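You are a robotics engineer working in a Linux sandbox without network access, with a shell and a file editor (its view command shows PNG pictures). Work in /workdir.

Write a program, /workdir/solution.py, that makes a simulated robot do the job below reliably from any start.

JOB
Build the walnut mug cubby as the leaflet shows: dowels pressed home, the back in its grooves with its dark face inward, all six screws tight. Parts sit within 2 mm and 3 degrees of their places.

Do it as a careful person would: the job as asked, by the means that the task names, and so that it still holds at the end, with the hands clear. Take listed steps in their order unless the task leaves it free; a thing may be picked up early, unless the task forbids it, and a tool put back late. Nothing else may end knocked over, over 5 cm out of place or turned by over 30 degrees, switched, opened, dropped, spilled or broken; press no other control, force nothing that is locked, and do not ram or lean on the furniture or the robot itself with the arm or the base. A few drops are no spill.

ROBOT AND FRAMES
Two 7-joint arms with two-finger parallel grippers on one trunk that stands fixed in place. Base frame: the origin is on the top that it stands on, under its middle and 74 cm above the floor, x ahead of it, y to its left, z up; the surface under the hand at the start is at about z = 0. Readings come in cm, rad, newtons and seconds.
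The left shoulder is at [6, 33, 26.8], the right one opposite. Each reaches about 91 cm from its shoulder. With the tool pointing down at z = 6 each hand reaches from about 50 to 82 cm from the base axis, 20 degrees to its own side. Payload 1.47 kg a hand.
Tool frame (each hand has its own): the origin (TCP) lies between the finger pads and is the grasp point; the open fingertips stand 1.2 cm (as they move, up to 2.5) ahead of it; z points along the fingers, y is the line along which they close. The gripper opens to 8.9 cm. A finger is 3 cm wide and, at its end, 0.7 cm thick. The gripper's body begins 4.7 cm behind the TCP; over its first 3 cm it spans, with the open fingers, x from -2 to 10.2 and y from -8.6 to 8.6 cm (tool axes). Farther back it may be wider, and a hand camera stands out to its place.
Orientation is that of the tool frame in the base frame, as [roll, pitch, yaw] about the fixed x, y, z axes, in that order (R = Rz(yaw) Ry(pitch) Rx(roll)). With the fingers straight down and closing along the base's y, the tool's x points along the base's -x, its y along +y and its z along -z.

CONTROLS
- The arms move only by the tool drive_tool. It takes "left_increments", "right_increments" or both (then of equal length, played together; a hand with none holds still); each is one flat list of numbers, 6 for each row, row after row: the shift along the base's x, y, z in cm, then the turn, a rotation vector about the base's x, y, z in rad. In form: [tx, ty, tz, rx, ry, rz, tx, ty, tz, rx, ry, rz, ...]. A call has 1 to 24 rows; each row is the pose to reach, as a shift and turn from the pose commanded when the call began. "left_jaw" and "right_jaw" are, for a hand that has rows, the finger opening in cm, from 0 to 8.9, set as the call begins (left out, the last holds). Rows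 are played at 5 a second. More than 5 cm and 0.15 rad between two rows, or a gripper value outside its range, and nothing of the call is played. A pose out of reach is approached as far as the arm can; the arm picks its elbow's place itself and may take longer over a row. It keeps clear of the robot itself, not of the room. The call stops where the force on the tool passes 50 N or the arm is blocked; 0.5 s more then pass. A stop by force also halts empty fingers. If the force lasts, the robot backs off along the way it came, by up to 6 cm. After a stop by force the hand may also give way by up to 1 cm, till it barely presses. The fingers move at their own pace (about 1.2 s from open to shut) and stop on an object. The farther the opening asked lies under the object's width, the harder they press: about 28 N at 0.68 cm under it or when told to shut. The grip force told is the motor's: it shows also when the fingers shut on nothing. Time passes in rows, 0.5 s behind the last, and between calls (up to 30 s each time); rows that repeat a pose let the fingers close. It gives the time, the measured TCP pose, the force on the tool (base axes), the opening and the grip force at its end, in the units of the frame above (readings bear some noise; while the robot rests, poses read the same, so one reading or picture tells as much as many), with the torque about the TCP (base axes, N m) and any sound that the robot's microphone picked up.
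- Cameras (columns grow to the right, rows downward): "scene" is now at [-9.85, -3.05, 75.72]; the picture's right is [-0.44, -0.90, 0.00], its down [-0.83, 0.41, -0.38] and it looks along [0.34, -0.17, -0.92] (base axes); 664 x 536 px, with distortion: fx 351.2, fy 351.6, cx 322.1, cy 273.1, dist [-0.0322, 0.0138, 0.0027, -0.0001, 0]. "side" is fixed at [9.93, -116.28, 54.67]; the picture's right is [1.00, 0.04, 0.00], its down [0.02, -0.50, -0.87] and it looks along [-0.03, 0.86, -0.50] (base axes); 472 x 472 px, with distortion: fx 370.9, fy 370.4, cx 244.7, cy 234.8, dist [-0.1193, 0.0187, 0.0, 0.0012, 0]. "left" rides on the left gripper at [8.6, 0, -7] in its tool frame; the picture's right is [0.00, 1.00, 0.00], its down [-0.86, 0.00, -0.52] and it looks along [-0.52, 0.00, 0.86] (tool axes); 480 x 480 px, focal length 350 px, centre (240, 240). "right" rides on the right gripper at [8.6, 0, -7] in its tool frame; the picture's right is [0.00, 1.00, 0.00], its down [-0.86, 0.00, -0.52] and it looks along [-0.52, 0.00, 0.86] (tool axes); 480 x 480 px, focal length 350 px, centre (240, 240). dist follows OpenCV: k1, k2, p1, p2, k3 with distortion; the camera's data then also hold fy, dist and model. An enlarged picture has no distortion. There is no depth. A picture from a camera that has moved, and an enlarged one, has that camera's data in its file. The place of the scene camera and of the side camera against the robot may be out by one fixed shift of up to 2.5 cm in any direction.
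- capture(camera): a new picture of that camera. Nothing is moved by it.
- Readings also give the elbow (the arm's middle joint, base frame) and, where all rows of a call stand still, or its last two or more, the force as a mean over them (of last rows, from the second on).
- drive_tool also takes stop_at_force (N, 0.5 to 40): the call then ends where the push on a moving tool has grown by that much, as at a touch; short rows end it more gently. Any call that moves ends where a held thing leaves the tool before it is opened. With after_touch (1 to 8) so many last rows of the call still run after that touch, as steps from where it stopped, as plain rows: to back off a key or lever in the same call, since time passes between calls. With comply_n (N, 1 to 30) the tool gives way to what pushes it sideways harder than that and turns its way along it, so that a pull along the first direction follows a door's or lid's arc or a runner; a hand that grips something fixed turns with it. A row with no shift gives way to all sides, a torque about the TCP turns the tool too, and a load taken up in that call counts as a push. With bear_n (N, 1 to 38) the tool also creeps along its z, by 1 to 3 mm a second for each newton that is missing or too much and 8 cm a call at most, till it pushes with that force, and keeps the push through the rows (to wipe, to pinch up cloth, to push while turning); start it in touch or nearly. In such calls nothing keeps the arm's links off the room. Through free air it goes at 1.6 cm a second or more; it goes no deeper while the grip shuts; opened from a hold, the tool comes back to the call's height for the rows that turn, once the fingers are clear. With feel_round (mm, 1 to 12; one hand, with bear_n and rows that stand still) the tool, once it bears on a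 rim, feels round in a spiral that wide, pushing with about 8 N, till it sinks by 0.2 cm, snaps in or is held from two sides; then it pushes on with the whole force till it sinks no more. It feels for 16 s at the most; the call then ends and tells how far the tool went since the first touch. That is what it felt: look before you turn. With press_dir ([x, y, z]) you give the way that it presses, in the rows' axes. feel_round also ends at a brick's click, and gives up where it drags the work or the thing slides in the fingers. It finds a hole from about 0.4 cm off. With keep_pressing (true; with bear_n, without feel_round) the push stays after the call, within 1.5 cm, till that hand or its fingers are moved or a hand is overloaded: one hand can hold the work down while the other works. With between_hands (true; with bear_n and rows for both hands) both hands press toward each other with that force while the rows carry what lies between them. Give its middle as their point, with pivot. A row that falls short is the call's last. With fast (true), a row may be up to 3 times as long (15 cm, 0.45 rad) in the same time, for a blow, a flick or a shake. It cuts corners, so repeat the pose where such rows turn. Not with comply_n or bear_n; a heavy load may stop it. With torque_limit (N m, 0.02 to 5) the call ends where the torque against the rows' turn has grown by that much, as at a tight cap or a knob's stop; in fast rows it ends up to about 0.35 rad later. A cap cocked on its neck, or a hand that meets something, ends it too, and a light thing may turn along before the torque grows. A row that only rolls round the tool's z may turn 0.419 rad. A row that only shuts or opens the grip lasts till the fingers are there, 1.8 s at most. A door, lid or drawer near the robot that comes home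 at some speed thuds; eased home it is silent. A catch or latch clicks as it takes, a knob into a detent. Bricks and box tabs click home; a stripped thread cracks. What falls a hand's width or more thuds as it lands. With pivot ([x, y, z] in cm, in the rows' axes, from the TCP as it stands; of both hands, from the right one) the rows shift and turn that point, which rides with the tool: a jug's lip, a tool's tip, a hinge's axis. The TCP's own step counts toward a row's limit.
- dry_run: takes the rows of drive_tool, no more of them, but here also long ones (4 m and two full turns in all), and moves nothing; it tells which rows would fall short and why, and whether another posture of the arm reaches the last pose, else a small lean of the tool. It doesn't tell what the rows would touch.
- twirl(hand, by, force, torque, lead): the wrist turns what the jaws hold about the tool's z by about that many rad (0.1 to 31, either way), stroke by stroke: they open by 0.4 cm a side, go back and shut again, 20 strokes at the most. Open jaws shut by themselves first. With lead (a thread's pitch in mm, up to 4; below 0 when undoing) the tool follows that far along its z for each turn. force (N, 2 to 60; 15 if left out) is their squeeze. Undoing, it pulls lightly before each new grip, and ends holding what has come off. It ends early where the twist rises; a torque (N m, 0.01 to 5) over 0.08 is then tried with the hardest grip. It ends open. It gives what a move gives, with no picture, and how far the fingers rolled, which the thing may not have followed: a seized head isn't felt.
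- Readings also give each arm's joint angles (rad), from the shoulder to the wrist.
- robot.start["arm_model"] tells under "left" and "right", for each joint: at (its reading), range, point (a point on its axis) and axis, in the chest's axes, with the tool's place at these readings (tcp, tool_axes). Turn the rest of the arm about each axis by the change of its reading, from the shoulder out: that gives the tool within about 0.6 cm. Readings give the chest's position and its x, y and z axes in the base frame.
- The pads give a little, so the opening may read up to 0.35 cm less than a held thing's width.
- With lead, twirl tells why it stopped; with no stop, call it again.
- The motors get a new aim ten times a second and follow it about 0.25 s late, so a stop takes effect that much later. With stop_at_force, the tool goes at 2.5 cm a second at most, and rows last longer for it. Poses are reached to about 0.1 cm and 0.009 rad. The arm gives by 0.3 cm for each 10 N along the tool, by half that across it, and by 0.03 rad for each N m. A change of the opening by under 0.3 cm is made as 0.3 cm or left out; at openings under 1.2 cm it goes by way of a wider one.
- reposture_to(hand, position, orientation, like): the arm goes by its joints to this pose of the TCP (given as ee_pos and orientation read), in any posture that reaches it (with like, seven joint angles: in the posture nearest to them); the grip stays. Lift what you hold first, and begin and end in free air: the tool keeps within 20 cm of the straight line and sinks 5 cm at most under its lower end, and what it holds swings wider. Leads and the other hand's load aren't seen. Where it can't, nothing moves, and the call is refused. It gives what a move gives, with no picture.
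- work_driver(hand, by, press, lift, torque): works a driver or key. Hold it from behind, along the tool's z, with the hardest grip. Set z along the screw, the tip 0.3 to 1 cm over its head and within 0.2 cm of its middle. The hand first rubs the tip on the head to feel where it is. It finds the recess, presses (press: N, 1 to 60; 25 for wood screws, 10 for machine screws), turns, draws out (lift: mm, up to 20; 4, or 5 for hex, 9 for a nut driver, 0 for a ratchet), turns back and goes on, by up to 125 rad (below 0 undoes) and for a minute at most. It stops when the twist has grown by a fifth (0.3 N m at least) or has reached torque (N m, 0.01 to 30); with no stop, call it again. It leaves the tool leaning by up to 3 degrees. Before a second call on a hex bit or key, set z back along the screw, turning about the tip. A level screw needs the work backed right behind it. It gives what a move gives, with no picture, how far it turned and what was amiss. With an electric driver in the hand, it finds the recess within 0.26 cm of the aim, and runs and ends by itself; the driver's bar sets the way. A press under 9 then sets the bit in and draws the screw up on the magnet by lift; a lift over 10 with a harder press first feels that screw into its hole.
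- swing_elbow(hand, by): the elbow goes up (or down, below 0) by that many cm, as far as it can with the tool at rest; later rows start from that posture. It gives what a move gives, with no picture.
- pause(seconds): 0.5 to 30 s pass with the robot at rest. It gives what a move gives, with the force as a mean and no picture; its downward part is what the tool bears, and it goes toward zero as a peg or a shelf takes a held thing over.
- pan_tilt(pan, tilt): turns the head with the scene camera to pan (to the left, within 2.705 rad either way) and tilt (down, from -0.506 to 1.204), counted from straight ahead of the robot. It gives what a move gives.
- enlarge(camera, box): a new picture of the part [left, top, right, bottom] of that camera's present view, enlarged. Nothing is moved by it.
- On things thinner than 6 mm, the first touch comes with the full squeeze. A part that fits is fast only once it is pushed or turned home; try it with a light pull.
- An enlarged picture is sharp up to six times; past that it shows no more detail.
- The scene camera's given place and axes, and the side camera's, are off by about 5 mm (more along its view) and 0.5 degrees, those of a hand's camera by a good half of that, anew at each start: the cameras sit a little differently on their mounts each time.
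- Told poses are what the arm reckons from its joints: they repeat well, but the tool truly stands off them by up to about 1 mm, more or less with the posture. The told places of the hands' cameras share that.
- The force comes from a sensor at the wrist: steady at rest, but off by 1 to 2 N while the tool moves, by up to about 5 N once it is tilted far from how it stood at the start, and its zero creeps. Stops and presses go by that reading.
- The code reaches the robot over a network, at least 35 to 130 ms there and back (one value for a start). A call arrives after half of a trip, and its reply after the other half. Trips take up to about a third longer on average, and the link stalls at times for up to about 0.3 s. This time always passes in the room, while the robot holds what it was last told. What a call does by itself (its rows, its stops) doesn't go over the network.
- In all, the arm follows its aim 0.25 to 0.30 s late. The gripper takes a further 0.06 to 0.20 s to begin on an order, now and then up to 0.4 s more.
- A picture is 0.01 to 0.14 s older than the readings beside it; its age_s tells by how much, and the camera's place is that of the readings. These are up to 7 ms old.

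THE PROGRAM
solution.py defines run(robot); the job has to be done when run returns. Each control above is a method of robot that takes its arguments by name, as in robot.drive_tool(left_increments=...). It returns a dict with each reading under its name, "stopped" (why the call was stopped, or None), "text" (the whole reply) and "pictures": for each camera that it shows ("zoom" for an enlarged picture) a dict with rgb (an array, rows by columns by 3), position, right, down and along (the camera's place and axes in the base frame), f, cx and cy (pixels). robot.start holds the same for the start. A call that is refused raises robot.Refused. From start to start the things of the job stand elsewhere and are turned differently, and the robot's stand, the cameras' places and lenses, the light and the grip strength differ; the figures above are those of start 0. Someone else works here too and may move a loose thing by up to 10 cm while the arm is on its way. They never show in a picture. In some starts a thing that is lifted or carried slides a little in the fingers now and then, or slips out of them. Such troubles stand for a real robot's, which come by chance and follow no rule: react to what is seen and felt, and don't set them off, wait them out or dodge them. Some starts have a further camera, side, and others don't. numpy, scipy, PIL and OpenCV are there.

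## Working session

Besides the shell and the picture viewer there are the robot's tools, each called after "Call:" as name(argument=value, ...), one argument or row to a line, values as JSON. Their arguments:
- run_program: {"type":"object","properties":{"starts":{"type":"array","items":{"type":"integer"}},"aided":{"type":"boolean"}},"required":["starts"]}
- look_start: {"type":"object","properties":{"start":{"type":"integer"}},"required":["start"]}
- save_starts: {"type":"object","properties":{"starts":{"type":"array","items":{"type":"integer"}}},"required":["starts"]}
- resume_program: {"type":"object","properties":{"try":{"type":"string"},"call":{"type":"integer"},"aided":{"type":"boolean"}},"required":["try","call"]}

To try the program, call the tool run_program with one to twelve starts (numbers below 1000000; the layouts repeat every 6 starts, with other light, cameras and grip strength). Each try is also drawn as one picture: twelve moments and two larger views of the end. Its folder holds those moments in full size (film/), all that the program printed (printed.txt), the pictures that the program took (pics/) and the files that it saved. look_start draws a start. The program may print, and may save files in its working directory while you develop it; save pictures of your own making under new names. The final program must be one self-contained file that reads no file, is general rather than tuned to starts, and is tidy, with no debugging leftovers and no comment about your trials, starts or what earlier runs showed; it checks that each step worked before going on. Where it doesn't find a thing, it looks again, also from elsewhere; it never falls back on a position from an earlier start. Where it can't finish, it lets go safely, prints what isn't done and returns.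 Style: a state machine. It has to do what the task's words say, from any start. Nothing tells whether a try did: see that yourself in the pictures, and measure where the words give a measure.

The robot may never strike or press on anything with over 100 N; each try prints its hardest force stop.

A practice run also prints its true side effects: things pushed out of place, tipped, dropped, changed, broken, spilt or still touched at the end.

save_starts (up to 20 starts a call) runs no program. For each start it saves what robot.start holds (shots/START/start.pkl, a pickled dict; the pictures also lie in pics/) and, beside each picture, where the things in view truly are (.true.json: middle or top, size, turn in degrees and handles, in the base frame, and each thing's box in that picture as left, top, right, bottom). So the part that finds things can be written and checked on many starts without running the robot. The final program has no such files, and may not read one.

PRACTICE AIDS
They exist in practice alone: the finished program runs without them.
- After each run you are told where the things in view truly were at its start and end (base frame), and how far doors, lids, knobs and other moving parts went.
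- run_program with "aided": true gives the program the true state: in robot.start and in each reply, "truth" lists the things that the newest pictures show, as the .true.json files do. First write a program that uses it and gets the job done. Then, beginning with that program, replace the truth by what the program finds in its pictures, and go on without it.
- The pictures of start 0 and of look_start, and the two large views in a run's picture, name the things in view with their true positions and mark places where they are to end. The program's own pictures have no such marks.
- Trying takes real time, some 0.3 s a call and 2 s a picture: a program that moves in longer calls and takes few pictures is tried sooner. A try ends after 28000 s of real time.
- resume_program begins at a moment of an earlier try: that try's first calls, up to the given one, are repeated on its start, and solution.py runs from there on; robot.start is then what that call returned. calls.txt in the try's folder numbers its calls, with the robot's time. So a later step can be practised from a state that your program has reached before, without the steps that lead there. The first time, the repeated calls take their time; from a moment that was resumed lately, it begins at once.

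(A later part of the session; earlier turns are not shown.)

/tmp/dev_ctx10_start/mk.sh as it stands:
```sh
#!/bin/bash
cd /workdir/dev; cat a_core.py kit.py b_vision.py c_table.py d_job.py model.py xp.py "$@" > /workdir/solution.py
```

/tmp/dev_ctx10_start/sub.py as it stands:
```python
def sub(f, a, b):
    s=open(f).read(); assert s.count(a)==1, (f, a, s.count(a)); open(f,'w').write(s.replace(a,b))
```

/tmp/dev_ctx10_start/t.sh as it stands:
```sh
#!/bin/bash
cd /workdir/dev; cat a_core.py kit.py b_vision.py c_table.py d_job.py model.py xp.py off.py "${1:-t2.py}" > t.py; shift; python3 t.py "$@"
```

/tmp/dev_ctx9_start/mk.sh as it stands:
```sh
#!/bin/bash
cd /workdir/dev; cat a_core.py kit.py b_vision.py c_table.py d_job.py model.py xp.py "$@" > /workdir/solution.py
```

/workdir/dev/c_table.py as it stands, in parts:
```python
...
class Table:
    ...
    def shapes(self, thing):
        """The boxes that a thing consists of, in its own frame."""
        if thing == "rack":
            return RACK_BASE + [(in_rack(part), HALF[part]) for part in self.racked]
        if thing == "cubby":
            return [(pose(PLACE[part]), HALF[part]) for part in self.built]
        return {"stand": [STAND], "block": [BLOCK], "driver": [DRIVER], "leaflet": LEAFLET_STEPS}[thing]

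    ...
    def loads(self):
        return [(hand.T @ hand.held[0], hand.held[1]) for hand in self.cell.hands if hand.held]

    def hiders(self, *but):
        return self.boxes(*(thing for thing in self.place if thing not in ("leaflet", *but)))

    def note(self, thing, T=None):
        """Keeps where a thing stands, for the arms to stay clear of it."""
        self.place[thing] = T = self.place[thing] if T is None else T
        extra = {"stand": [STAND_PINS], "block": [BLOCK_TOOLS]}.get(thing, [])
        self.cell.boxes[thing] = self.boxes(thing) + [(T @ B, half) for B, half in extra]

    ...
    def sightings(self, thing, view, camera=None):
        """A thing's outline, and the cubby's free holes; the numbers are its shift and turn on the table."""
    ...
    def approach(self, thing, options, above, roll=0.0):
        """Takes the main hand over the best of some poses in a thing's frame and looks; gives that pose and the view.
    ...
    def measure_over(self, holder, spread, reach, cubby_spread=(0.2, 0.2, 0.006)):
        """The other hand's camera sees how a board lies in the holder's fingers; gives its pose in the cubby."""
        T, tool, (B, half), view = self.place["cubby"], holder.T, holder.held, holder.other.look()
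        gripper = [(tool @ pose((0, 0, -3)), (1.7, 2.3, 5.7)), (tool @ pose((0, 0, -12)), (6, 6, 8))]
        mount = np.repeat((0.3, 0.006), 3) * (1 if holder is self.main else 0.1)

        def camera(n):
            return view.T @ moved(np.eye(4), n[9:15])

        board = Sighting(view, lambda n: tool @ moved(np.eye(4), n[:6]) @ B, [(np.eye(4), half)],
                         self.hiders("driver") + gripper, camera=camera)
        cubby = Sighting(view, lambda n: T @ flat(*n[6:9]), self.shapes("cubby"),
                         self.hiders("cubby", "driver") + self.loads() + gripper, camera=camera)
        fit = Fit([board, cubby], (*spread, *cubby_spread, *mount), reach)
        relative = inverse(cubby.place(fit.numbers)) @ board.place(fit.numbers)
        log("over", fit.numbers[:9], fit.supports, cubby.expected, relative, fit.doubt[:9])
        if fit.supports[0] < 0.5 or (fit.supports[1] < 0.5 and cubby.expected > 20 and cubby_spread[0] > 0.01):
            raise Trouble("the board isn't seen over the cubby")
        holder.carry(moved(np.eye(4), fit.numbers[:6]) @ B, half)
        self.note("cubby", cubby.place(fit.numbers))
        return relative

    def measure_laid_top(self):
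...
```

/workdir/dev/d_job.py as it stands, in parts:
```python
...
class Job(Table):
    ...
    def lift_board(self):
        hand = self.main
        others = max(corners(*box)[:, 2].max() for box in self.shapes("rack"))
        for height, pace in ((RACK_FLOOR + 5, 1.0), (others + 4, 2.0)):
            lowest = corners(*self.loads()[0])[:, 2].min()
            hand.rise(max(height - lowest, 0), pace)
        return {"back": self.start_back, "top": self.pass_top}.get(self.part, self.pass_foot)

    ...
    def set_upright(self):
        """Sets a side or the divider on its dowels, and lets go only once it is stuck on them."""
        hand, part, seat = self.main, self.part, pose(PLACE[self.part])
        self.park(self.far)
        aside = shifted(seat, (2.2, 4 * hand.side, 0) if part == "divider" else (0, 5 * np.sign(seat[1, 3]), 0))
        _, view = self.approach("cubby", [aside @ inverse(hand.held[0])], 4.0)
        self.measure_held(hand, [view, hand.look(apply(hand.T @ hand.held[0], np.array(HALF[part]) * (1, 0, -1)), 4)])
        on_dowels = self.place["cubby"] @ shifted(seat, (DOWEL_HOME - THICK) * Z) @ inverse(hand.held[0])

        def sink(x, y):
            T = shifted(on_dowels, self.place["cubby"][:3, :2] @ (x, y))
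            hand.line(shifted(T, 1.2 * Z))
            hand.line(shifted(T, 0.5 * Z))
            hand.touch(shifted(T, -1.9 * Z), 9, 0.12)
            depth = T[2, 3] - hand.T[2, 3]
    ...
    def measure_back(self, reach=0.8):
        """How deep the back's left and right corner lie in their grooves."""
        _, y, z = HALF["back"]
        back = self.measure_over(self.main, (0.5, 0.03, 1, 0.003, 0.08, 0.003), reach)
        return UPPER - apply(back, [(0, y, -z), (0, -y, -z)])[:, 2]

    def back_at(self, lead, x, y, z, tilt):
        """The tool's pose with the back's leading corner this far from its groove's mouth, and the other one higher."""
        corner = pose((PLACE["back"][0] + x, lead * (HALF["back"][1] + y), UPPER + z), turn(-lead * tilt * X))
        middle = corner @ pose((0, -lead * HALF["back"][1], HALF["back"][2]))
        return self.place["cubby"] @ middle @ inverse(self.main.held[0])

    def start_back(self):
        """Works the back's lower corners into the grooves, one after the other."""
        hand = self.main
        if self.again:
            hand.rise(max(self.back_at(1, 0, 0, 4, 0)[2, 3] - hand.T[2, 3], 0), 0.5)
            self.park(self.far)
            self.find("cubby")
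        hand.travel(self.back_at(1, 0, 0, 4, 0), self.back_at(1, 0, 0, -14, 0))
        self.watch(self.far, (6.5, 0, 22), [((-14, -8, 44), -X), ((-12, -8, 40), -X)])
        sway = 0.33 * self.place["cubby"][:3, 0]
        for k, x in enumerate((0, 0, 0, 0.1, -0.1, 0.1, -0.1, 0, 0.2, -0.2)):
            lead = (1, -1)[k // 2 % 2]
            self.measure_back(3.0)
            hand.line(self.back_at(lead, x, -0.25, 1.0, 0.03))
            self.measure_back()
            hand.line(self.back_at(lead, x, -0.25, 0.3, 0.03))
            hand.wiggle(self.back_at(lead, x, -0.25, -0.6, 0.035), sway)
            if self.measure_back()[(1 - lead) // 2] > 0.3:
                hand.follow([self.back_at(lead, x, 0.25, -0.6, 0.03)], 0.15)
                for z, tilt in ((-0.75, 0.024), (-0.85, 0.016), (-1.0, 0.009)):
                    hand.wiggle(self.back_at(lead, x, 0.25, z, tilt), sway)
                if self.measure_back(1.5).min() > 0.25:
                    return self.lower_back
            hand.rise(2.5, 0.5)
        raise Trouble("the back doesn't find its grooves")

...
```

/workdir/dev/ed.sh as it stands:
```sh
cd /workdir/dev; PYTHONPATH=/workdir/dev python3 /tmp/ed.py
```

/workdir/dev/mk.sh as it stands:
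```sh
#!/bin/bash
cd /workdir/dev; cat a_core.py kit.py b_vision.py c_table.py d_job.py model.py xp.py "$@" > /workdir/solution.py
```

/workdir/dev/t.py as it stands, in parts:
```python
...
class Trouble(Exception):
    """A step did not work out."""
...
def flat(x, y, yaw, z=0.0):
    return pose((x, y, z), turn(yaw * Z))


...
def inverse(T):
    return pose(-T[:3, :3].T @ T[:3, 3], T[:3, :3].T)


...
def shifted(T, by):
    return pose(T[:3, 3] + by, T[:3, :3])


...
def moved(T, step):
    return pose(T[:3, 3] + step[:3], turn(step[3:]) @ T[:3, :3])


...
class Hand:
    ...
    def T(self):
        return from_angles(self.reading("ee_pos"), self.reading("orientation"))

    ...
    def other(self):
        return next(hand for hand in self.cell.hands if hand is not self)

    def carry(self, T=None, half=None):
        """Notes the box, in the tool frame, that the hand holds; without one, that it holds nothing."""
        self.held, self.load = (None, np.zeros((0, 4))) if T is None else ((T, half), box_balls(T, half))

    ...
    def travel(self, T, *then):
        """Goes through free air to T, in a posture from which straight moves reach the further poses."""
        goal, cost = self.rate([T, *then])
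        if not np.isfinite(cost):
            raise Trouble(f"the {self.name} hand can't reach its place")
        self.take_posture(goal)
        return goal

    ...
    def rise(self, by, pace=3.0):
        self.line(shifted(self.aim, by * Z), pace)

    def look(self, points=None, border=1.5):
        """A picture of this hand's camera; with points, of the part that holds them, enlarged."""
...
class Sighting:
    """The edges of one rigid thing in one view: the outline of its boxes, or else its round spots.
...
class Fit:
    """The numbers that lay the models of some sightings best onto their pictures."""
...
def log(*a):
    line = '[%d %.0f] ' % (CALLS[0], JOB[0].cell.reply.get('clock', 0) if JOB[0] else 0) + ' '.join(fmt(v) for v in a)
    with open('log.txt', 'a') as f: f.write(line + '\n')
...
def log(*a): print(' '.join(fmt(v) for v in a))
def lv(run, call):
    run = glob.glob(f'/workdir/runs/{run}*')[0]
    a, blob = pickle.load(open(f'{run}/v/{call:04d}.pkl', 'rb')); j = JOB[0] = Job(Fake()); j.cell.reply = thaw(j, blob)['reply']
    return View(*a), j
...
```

```bash
cd /workdir/dev; python3 - <<'EOF'
import glob,re,numpy as np
v=[]
for f in glob.glob('/workdir/runs/07[59]_*/log.txt'):
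    st=None
    for l in open(f):
        if 'STATE' in l: st=l.split('STATE ')[1].split()[0]
        if '] over ' in l:
            m=re.findall(r'\[([^\]]*)\]',l); v.append((st,float(m[2].split()[0])))
for s in ('start_back','lay_top'):
    a=np.array([x for t,x in v if t==s]); print(s,len(a),np.percentile(a,[0,3,5,10,25,50,90]).round(2))
EOF
cat > /tmp/ed.py <<'EOF'
from sub import sub
sub('c_table.py', '''        """The other hand's camera sees how a board lies in the holder's fingers; gives its pose in the cubby."""
        T, tool, (B, half), view = self.place["cubby"], holder.T, holder.held, holder.other.look()
''', '''        """The other hand's camera sees how a board lies in the holder's fingers; gives its pose in the cubby."""
        T, tool, (held, half), view = self.place["cubby"], holder.T, holder.held, holder.other.look()
''')
sub('c_table.py', '''        board = Sighting(view, lambda n: tool @ moved(np.eye(4), n[:6]) @ B, [(np.eye(4), half)],
                         self.hiders("driver") + gripper, camera=camera)
        cubby = Sighting(view, lambda n: T @ flat(*n[6:9]), self.shapes("cubby"),
                         self.hiders("cubby", "driver") + self.loads() + gripper, camera=camera)
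        fit = Fit([board, cubby], (*spread, *cubby_spread, *mount), reach)
        relative = inverse(cubby.place(fit.numbers)) @ board.place(fit.numbers)
        log("over", fit.numbers[:9], fit.supports, cubby.expected, relative, fit.doubt[:9])
        if fit.supports[0] < 0.5 or (fit.supports[1] < 0.5 and cubby.expected > 20 and cubby_spread[0] > 0.01):
            raise Trouble("the board isn't seen over the cubby")
        holder.carry(moved(np.eye(4), fit.numbers[:6]) @ B, half)
        self.note("cubby", cubby.place(fit.numbers))
        return relative
''', '''        def fit_from(B):
            board = Sighting(view, lambda n: tool @ moved(np.eye(4), n[:6]) @ B, [(np.eye(4), half)],
                             self.hiders("driver") + gripper, camera=camera)
            cubby = Sighting(view, lambda n: T @ flat(*n[6:9]), self.shapes("cubby"),
                             self.hiders("cubby", "driver") + gripper + [(tool @ B, half)], camera=camera)
            return Fit([board, cubby], (*spread, *cubby_spread, *mount), reach)

        fit = fit_from(held)
        if fit.supports[0] < 0.7:  # the board may have slid far toward the fingertips
            others = [fit_from(shifted(held, slide * Z)) for slide in (1.5, 3, 4.5)]
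            fit = max(fit, *others, key=lambda option: option.supports[0] + 0.1 * (option is fit))
        board, cubby = (sighting.place(fit.numbers) for sighting in fit.sightings)
        in_sight = fit.sightings[1].expected > 20 and cubby_spread[0] > 0.01
        log("over", fit.numbers[:9], fit.supports, in_sight, inverse(cubby) @ board, fit.doubt[:9], (inverse(tool) @ board - held)[:3, 3])
        if fit.supports[0] < 0.5 or (fit.supports[1] < 0.5 and in_sight):
            raise Trouble("the board isn't seen over the cubby")
        holder.carry(inverse(tool) @ board, half)
        self.note("cubby", cubby)
        return inverse(cubby) @ board
''')
sub('d_job.py', '''        aside = shifted(seat, (2.2, 4 * hand.side, 0) if part == "divider" else (0, 5 * np.sign(seat[1, 3]), 0))
        _, view = self.approach("cubby", [aside @ inverse(hand.held[0])], 4.0)
''', '''        aside = np.array((2.2, 4 * hand.side, 0) if part == "divider" else (0, 5 * np.sign(seat[1, 3]), 0))
        hovers = [shifted(seat, share * aside) @ inverse(hand.held[0]) for share in (1, 0.8, 0.6, 0.4)]
        _, view = self.approach("cubby", hovers, 4.0)
''')
sub('d_job.py', 'hand.rise(max(self.back_at(1, 0, 0, 4, 0)[2, 3] - hand.T[2, 3], 0), 0.5)', 'hand.rise(max(self.back_at(1, 0, 0, 6, 0)[2, 3] - hand.T[2, 3], 0), 0.5)')
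sub('d_job.py', 'hand.travel(self.back_at(1, 0, 0, 4, 0), self.back_at(1, 0, 0, -14, 0))', 'hand.travel(self.back_at(1, 0, 0, 6, 0), self.back_at(1, 0, 0, -14, 0))')
sub('d_job.py', '(others + 4, 2.0)', '(others + 6, 2.0)')
EOF
./ed.sh; cat > t2.py <<'EOF'
for c in (709,732,752,769,786,805):
    v,j = lv('079_start91',c)
    j.far.look = lambda *a: v
    try: print(c, j.measure_back(3.0))
    except Trouble as t: print(c, t)
EOF
./t.sh t2.py
```

```text
start_back 94 [0.23 0.39 0.42 0.78 0.84 0.91 0.97]
lay_top 121 [0.84 0.93 0.94 0.96 0.98 0.99 1.  ]
over [-0.013  0.01   3.474 -0.004  0.01   0.     0.372 -0.047  0.003] [0.748 0.835] True (6.31 0.04 29.42 | -0.37 -0.40 -0.15) [0.174 0.03  0.056 0.003 0.003 0.003 0.064 0.159 0.003] [0.071 0.039 4.974]
709 [0.237 0.031]
over [-0.     0.002  2.433 -0.002  0.007 -0.001  0.091 -0.051 -0.001] [0.908 0.873] True (6.45 0.06 29.59 | 0.01 0.18 0.08) [0.17  0.03  0.031 0.002 0.003 0.003 0.06  0.159 0.003] [0.055 0.015 3.934]
732 [-0.04  -0.034]
over [-0.03   0.002 -0.541 -0.001  0.006 -0.001  0.098 -0.046 -0.002] [0.89  0.908] True (6.37 0.01 29.58 | -0.23 0.01 0.08) [0.172 0.03  0.033 0.002 0.003 0.003 0.065 0.159 0.003] [0.036 0.01  3.959]
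752 [ 0.032 -0.095]
over [-0.039  0.001  2.417 -0.001  0.006 -0.001  0.04  -0.064 -0.002] [0.888 0.809] True (6.49 0.07 29.61 | -0.13 0.08 -0.04) [0.17  0.03  0.031 0.002 0.003 0.003 0.06  0.159 0.003] [0.012 0.008 3.917]
769 [-0.026 -0.101]
over [-0.103  0.008 -0.088 -0.003  0.014 -0.     0.269 -0.068 -0.   ] [0.752 0.887] True (6.26 0.06 29.46 | -0.40 0.27 -0.21) [0.177 0.03  0.053 0.003 0.003 0.003 0.068 0.159 0.003] [0.051 0.043 4.412]
786 [ 0.201 -0.02 ]
over [-0.175  0.015  1.838 -0.002  0.008  0.001  0.47  -0.05   0.003] [0.603 0.87 ] True (6.11 0.05 28.98 | -0.90 0.23 -0.08) [0.181 0.03  0.076 0.003 0.004 0.003 0.07  0.159 0.003] [-0.102  0.038  4.838]
805 [0.818 0.318]
```

```bash
cd /workdir/dev; cat dry.sh; sed -n 1,200p dry.py | head -120
```

```text
#!/bin/bash
# dry.sh "3 1 0 0" "0 0 0 0" ... : kinematic dry runs, two at a time
cd /workdir/dev; cat a_core.py kit.py b_vision.py c_table.py d_job.py model.py xp.py off.py dry.py > /tmp/dry_all.py
printf '%s\n' "$@" | OMP_NUM_THREADS=1 OPENBLAS_NUM_THREADS=1 xargs -P 2 -I{} sh -c 'python3 /tmp/dry_all.py {} > "/tmp/dry_{}.txt" 2>&1'
for a in "$@"; do echo "== $a"; cut -c1-260 "/tmp/dry_$a.txt" | tail -${N:-25}; done
# kinematic dry run of the whole job: ./t.sh dry.py LAYOUT [dx dy dyaw]
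K=int(sys.argv[1]); DX,DY,DA=[float(a) for a in sys.argv[2:5]] or (0,0,0)
VERB=os.environ.get('V')
START={0:None}
truth=[t for f in glob.glob(f'/workdir/shots/{K}/pics/*.true.json') for t in __import__('json').load(open(f))['things']]
class Kin(Fake):
    pass
Hand.look=_look; Job.enter=_enter; Job.__init__=_init
j=JOB[0]=Job(Fake(K)); c=j.cell; c.reply=dict(c.reply); c.reply['stopped']=None
STATE=['']; WORST={}
def note_gap(h,q):
    if SWEEP[0]:
        g=h.clearance([q])[0]
        if g<WORST.get(STATE[0],(9,))[0]: WORST[STATE[0]]=(round(g,1),h.name)
SWEEP=[False]; NREP=[0]; ROWS=[0]
def call(name,**a):
    c.reply['stopped']=None; CALLS[0]+=1
    if name=='reposture_to':
        h=next(h for h in c.hands if h.name==a['hand']); put(h,q=np.array(a['like'])); NREP[0]+=1
    if name=='drive_tool':
        h=next(h for h in c.hands if h.name+'_increments' in a); aim=h.aim; q=h.q
        if h.name+'_jaw' in a: c.reply[h.name+'_opening']=a[h.name+'_jaw']
        for r in np.reshape(a[h.name+'_increments'],(-1,6)):
            Q,ok=h.arm.solve(moved(aim,r),[q],6); q=Q[0]; note_gap(h,q); ROWS[0]+=1
            if not ok[0]: c.reply['stopped']='out of reach'; print('   !! out of reach',STATE[0],h.name,q.round(2)); break
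        put(h,q=q); h.aim=aim
    return c.reply
c.call=call
def sweep(s,goal):
    SWEEP[0]=True
    try: return _sw(s,goal)
    finally: SWEEP[0]=False
Hand.sweep=sweep
class V:
    def sees(s,p): return np.ones(len(p),bool)
    def __init__(s,h): s.tool=h.T; s.T=s.told=h.T@MOUNT; s.picture=None; s.grey=None
Hand.look=lambda s,*a,**k: V(s)
Hand.view=lambda s,p: None
def table_colour(v): return np.ones(3)
def grasp(s,w): c.reply[s.name+'_opening']=w; return True
Hand.grasp=grasp
_touch=Hand.touch; SINK=[0]
def touch(s,T,force,pace=.5):
    if STATE[0]=='set_upright' and force==9:
        SINK[0]+=1; T=shifted(T,(1.9 if SINK[0]%2 else 1.7)*Z)
    if STATE[0]=='seat_back': T=shifted(T,0.7*Z)
    _touch(s,T,force,pace); return STATE[0]=='square_up'
Hand.touch=touch
L=LAY[K]; B0={0:(20,-30,0)}
def search(s,thing,views,near=None,within=0):
    if thing in L: x,y,a=L[thing]; s.note(thing,flat(x,y,rad(a)))
    if thing=='driver': s.note('driver',flat(L['block'][0],L['block'][1]-4.2,0))
    if thing=='cubby':
        t=next(t for t in truth if 'bottom' in t['name']); s.note('cubby',flat(*t['centre'][:2],rad(t['yaw']+90)))
    return True
Table.search=search
SQ=[0]
def track(s,thing,view,*a):
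    if STATE[0]=='square_up':
        SQ[0]+=1; site=s.building_site()
        if SQ[0]==2: s.note('cubby',site@flat(0,0,0.15))
        if SQ[0]==3: s.note('cubby',site@flat(0,0,-0.15))
        if SQ[0]>=4: s.note('cubby',site)
    return True
Table.track=track
def calibrate(s):
    hand,T=s.main,s.place['cubby']@flat(DX,DY,rad(DA)); s.note('cubby',T); print('cubby',fmt(T))
    for eye, up in (((0, 0, 36), X), ((13, 0, 30), X), ((3, 17, 30), Y), ((3, -17, 30), -Y)):
        hand.travel(viewpoint(apply(T, eye), apply(T, (0, 0, THICK)), up))
    s.find('stand'); s.screws=[PINS[k] for k in (0,1,5,6,7,11)]; s.dowels=[p for p in PINS if p not in s.screws]
    return s.next_step()
Job.calibrate=calibrate; j.pending=j.calibrate
def press_home(s,spot,R,force,sway=None):
    hand,home=s.main,pose(spot,R)@pose((0,0,-TIP)); hand.line(shifted(home,2.6*Z)); hand.jaw(0); hand.line(shifted(home,-.9*Z)); hand.line(shifted(home,3.5*Z)); return True
Job.press_home=press_home
def dowel_slide(*a): return 0
Table.locate_in_rack=lambda s,part,view: s.place['rack']@in_rack(part)
Table.measure_held=lambda s,*a: None
Table.measure_over=lambda s,h,*a: inverse(s.place['cubby'])@h.T@h.held[0]
LT=[0]
def laid(s):
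    for eyes in ([((22, 10, 45), X)], [((0, 25, 48), Y), ((4, 25, 48), X)]): s.watch(s.main,(0,0,15),eyes)
    LT[0]+=1; return {1:(.3,.3,0),2:(-.3,-.3,0)}.get(LT[0],(0,0,0))
Table.measure_laid_top=laid
def fd(s): T=s.place['driver']; s.main.travel(viewpoint(T[:3, 3] + 50 * Z, T[:3, 3], X))
Table.find_driver=fd
def driver_pose(v,w,bit,*a): return bit
def head_height(*a): return 0
Job.sticks=lambda s,h: True
def spot_offset(*a): return np.zeros(3)
def screw_head(*a): return np.zeros(3)
PICKED=[0]
def hanging_screw(*a): return np.zeros(3) if PICKED[0] else None
def work(s,by,**k):
    h=s.main; z=5.7 if by<2 else TOP-.1; h.line(shifted(h.aim,(z-apply(h.T,s.tip)[2])*Z)); s.worked=h.T; s.stalled=True; PICKED[0]=by<2
    if by<2:
        gaps=h.clearance(h.q-np.outer([0,.6,1.14],np.eye(7)[6]),True); print('   pick',s.screws[0],h.q.round(2),gaps.round(1)); h.line(h.aim@flat(0,0,1.14))
    h.rise(5)
Job.work_driver=work
if not VERB: log=lambda *a: a[0] in('sweep','TROUBLE','top grip') and print('  ',*[fmt(v) for v in a])
if os.environ.get('HOOK'): exec(open(os.environ['HOOK']).read())
state=j.survey; t0=time.time()
while state:
    state=j.enter(state); STATE[0]=state.__name__; t=time.time()
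    if VERB: print(STATE[0],j.part)
    try: nxt=state()
    except Trouble as e: print('  ',j.part,j.hole,end=' '); nxt=j.recover(state,e)
    if time.time()-t>12: print('   slow',STATE[0],j.part,round(time.time()-t))
    state=nxt
print('layout',K,'calls',CALLS[0],'rows',ROWS[0],'repostures',NREP[0],'cpu',round(time.time()-t0),{k:v for k,v in WORST.items() if v[0]<1.0})
```

```bash
cd /workdir/dev; N=40 timeout 570 ./dry.sh "0 0 1.5 4" "0 1.2 -1.5 -5" "1 -1 1.5 5" "2 1 1.5 -5" "3 -1 -1.5 5" "4 1 1.5 5" "5 -1 1.5 -5" "2 -1 -1.5 5" | grep -v "pick\|slow" | cut -c1-200
```

```text
== 0 0 1.5 4
cubby (27.14 -23.51 0.00 | -1.50)
   top grip 0 [-9.3    1.004]
The cubby is built.
layout 0 calls 724 rows 4017 repostures 90 cpu 118 {}
== 0 1.2 -1.5 -5
cubby (28.05 -26.61 0.00 | -10.50)
   top grip 0 [-9.3    0.846]
The cubby is built.
layout 0 calls 703 rows 4028 repostures 78 cpu 108 {}
== 1 -1 1.5 5
cubby (27.40 25.43 0.00 | 9.00)
   top grip 0 [-9.3    0.873]
The cubby is built.
layout 1 calls 708 rows 3710 repostures 92 cpu 115 {'fetch_screw': (np.float64(0.7), 'left')}
== 2 1 1.5 -5
cubby (29.39 25.57 0.00 | -1.00)
   top grip 0 [-9.3    1.047]
The cubby is built.
layout 2 calls 699 rows 3855 repostures 79 cpu 122 {'fetch_screw': (np.float64(0.3), 'left')}
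== 3 -1 -1.5 5
cubby (25.66 24.40 0.00 | 11.00)
   left side (-4.8, 16.2, 1.6) set_dowel: the left hand can't reach its place
   TROUBLE set_dowel the left hand can't reach its place None
   left side (-4.8, 16.2, 1.6) set_dowel: the left hand can't reach its place
   TROUBLE set_dowel the left hand can't reach its place None
   left side (-4.8, 16.2, 1.6) set_dowel: the left hand can't reach its place
   TROUBLE set_dowel the left hand can't reach its place None
   left side (-4.8, 16.2, 1.6) set_dowel: the left hand can't reach its place
   TROUBLE set_dowel the left hand can't reach its place None
   left side (-4.8, 16.2, 1.6) set_dowel: the left hand can't reach its place
   TROUBLE set_dowel the left hand can't reach its place None
   left side (-4.8, 16.2, 1.6) set_dowel: the left hand can't reach its place
   TROUBLE set_dowel the left hand can't reach its place None
Not done: 6 dowels and 6 screws; boards not in place: left side, right side, divider, back, top.
layout 3 calls 106 rows 366 repostures 29 cpu 18 {}
== 4 1 1.5 5
cubby (29.39 25.57 0.00 | 9.00)
   top grip 0 [-9.3    0.873]
The cubby is built.
layout 4 calls 684 rows 3790 repostures 74 cpu 102 {}
== 5 -1 1.5 -5
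cubby (26.89 25.42 0.00 | -0.50)
   top grip 0 [-9.3    1.038]
The cubby is built.
layout 5 calls 707 rows 3781 repostures 89 cpu 109 {}
== 2 -1 -1.5 5
cubby (27.61 22.43 0.00 | 9.00)
   top grip 0 [-9.3    0.873]
The cubby is built.
layout 2 calls 700 rows 3744 repostures 87 cpu 96 {'fetch_screw': (np.float64(0.4), 'left')}
```

```bash
cd /workdir/dev; ./mk.sh; python3 -c "import ast;ast.parse(open('/workdir/solution.py').read())"
```

```text
(no output)
```

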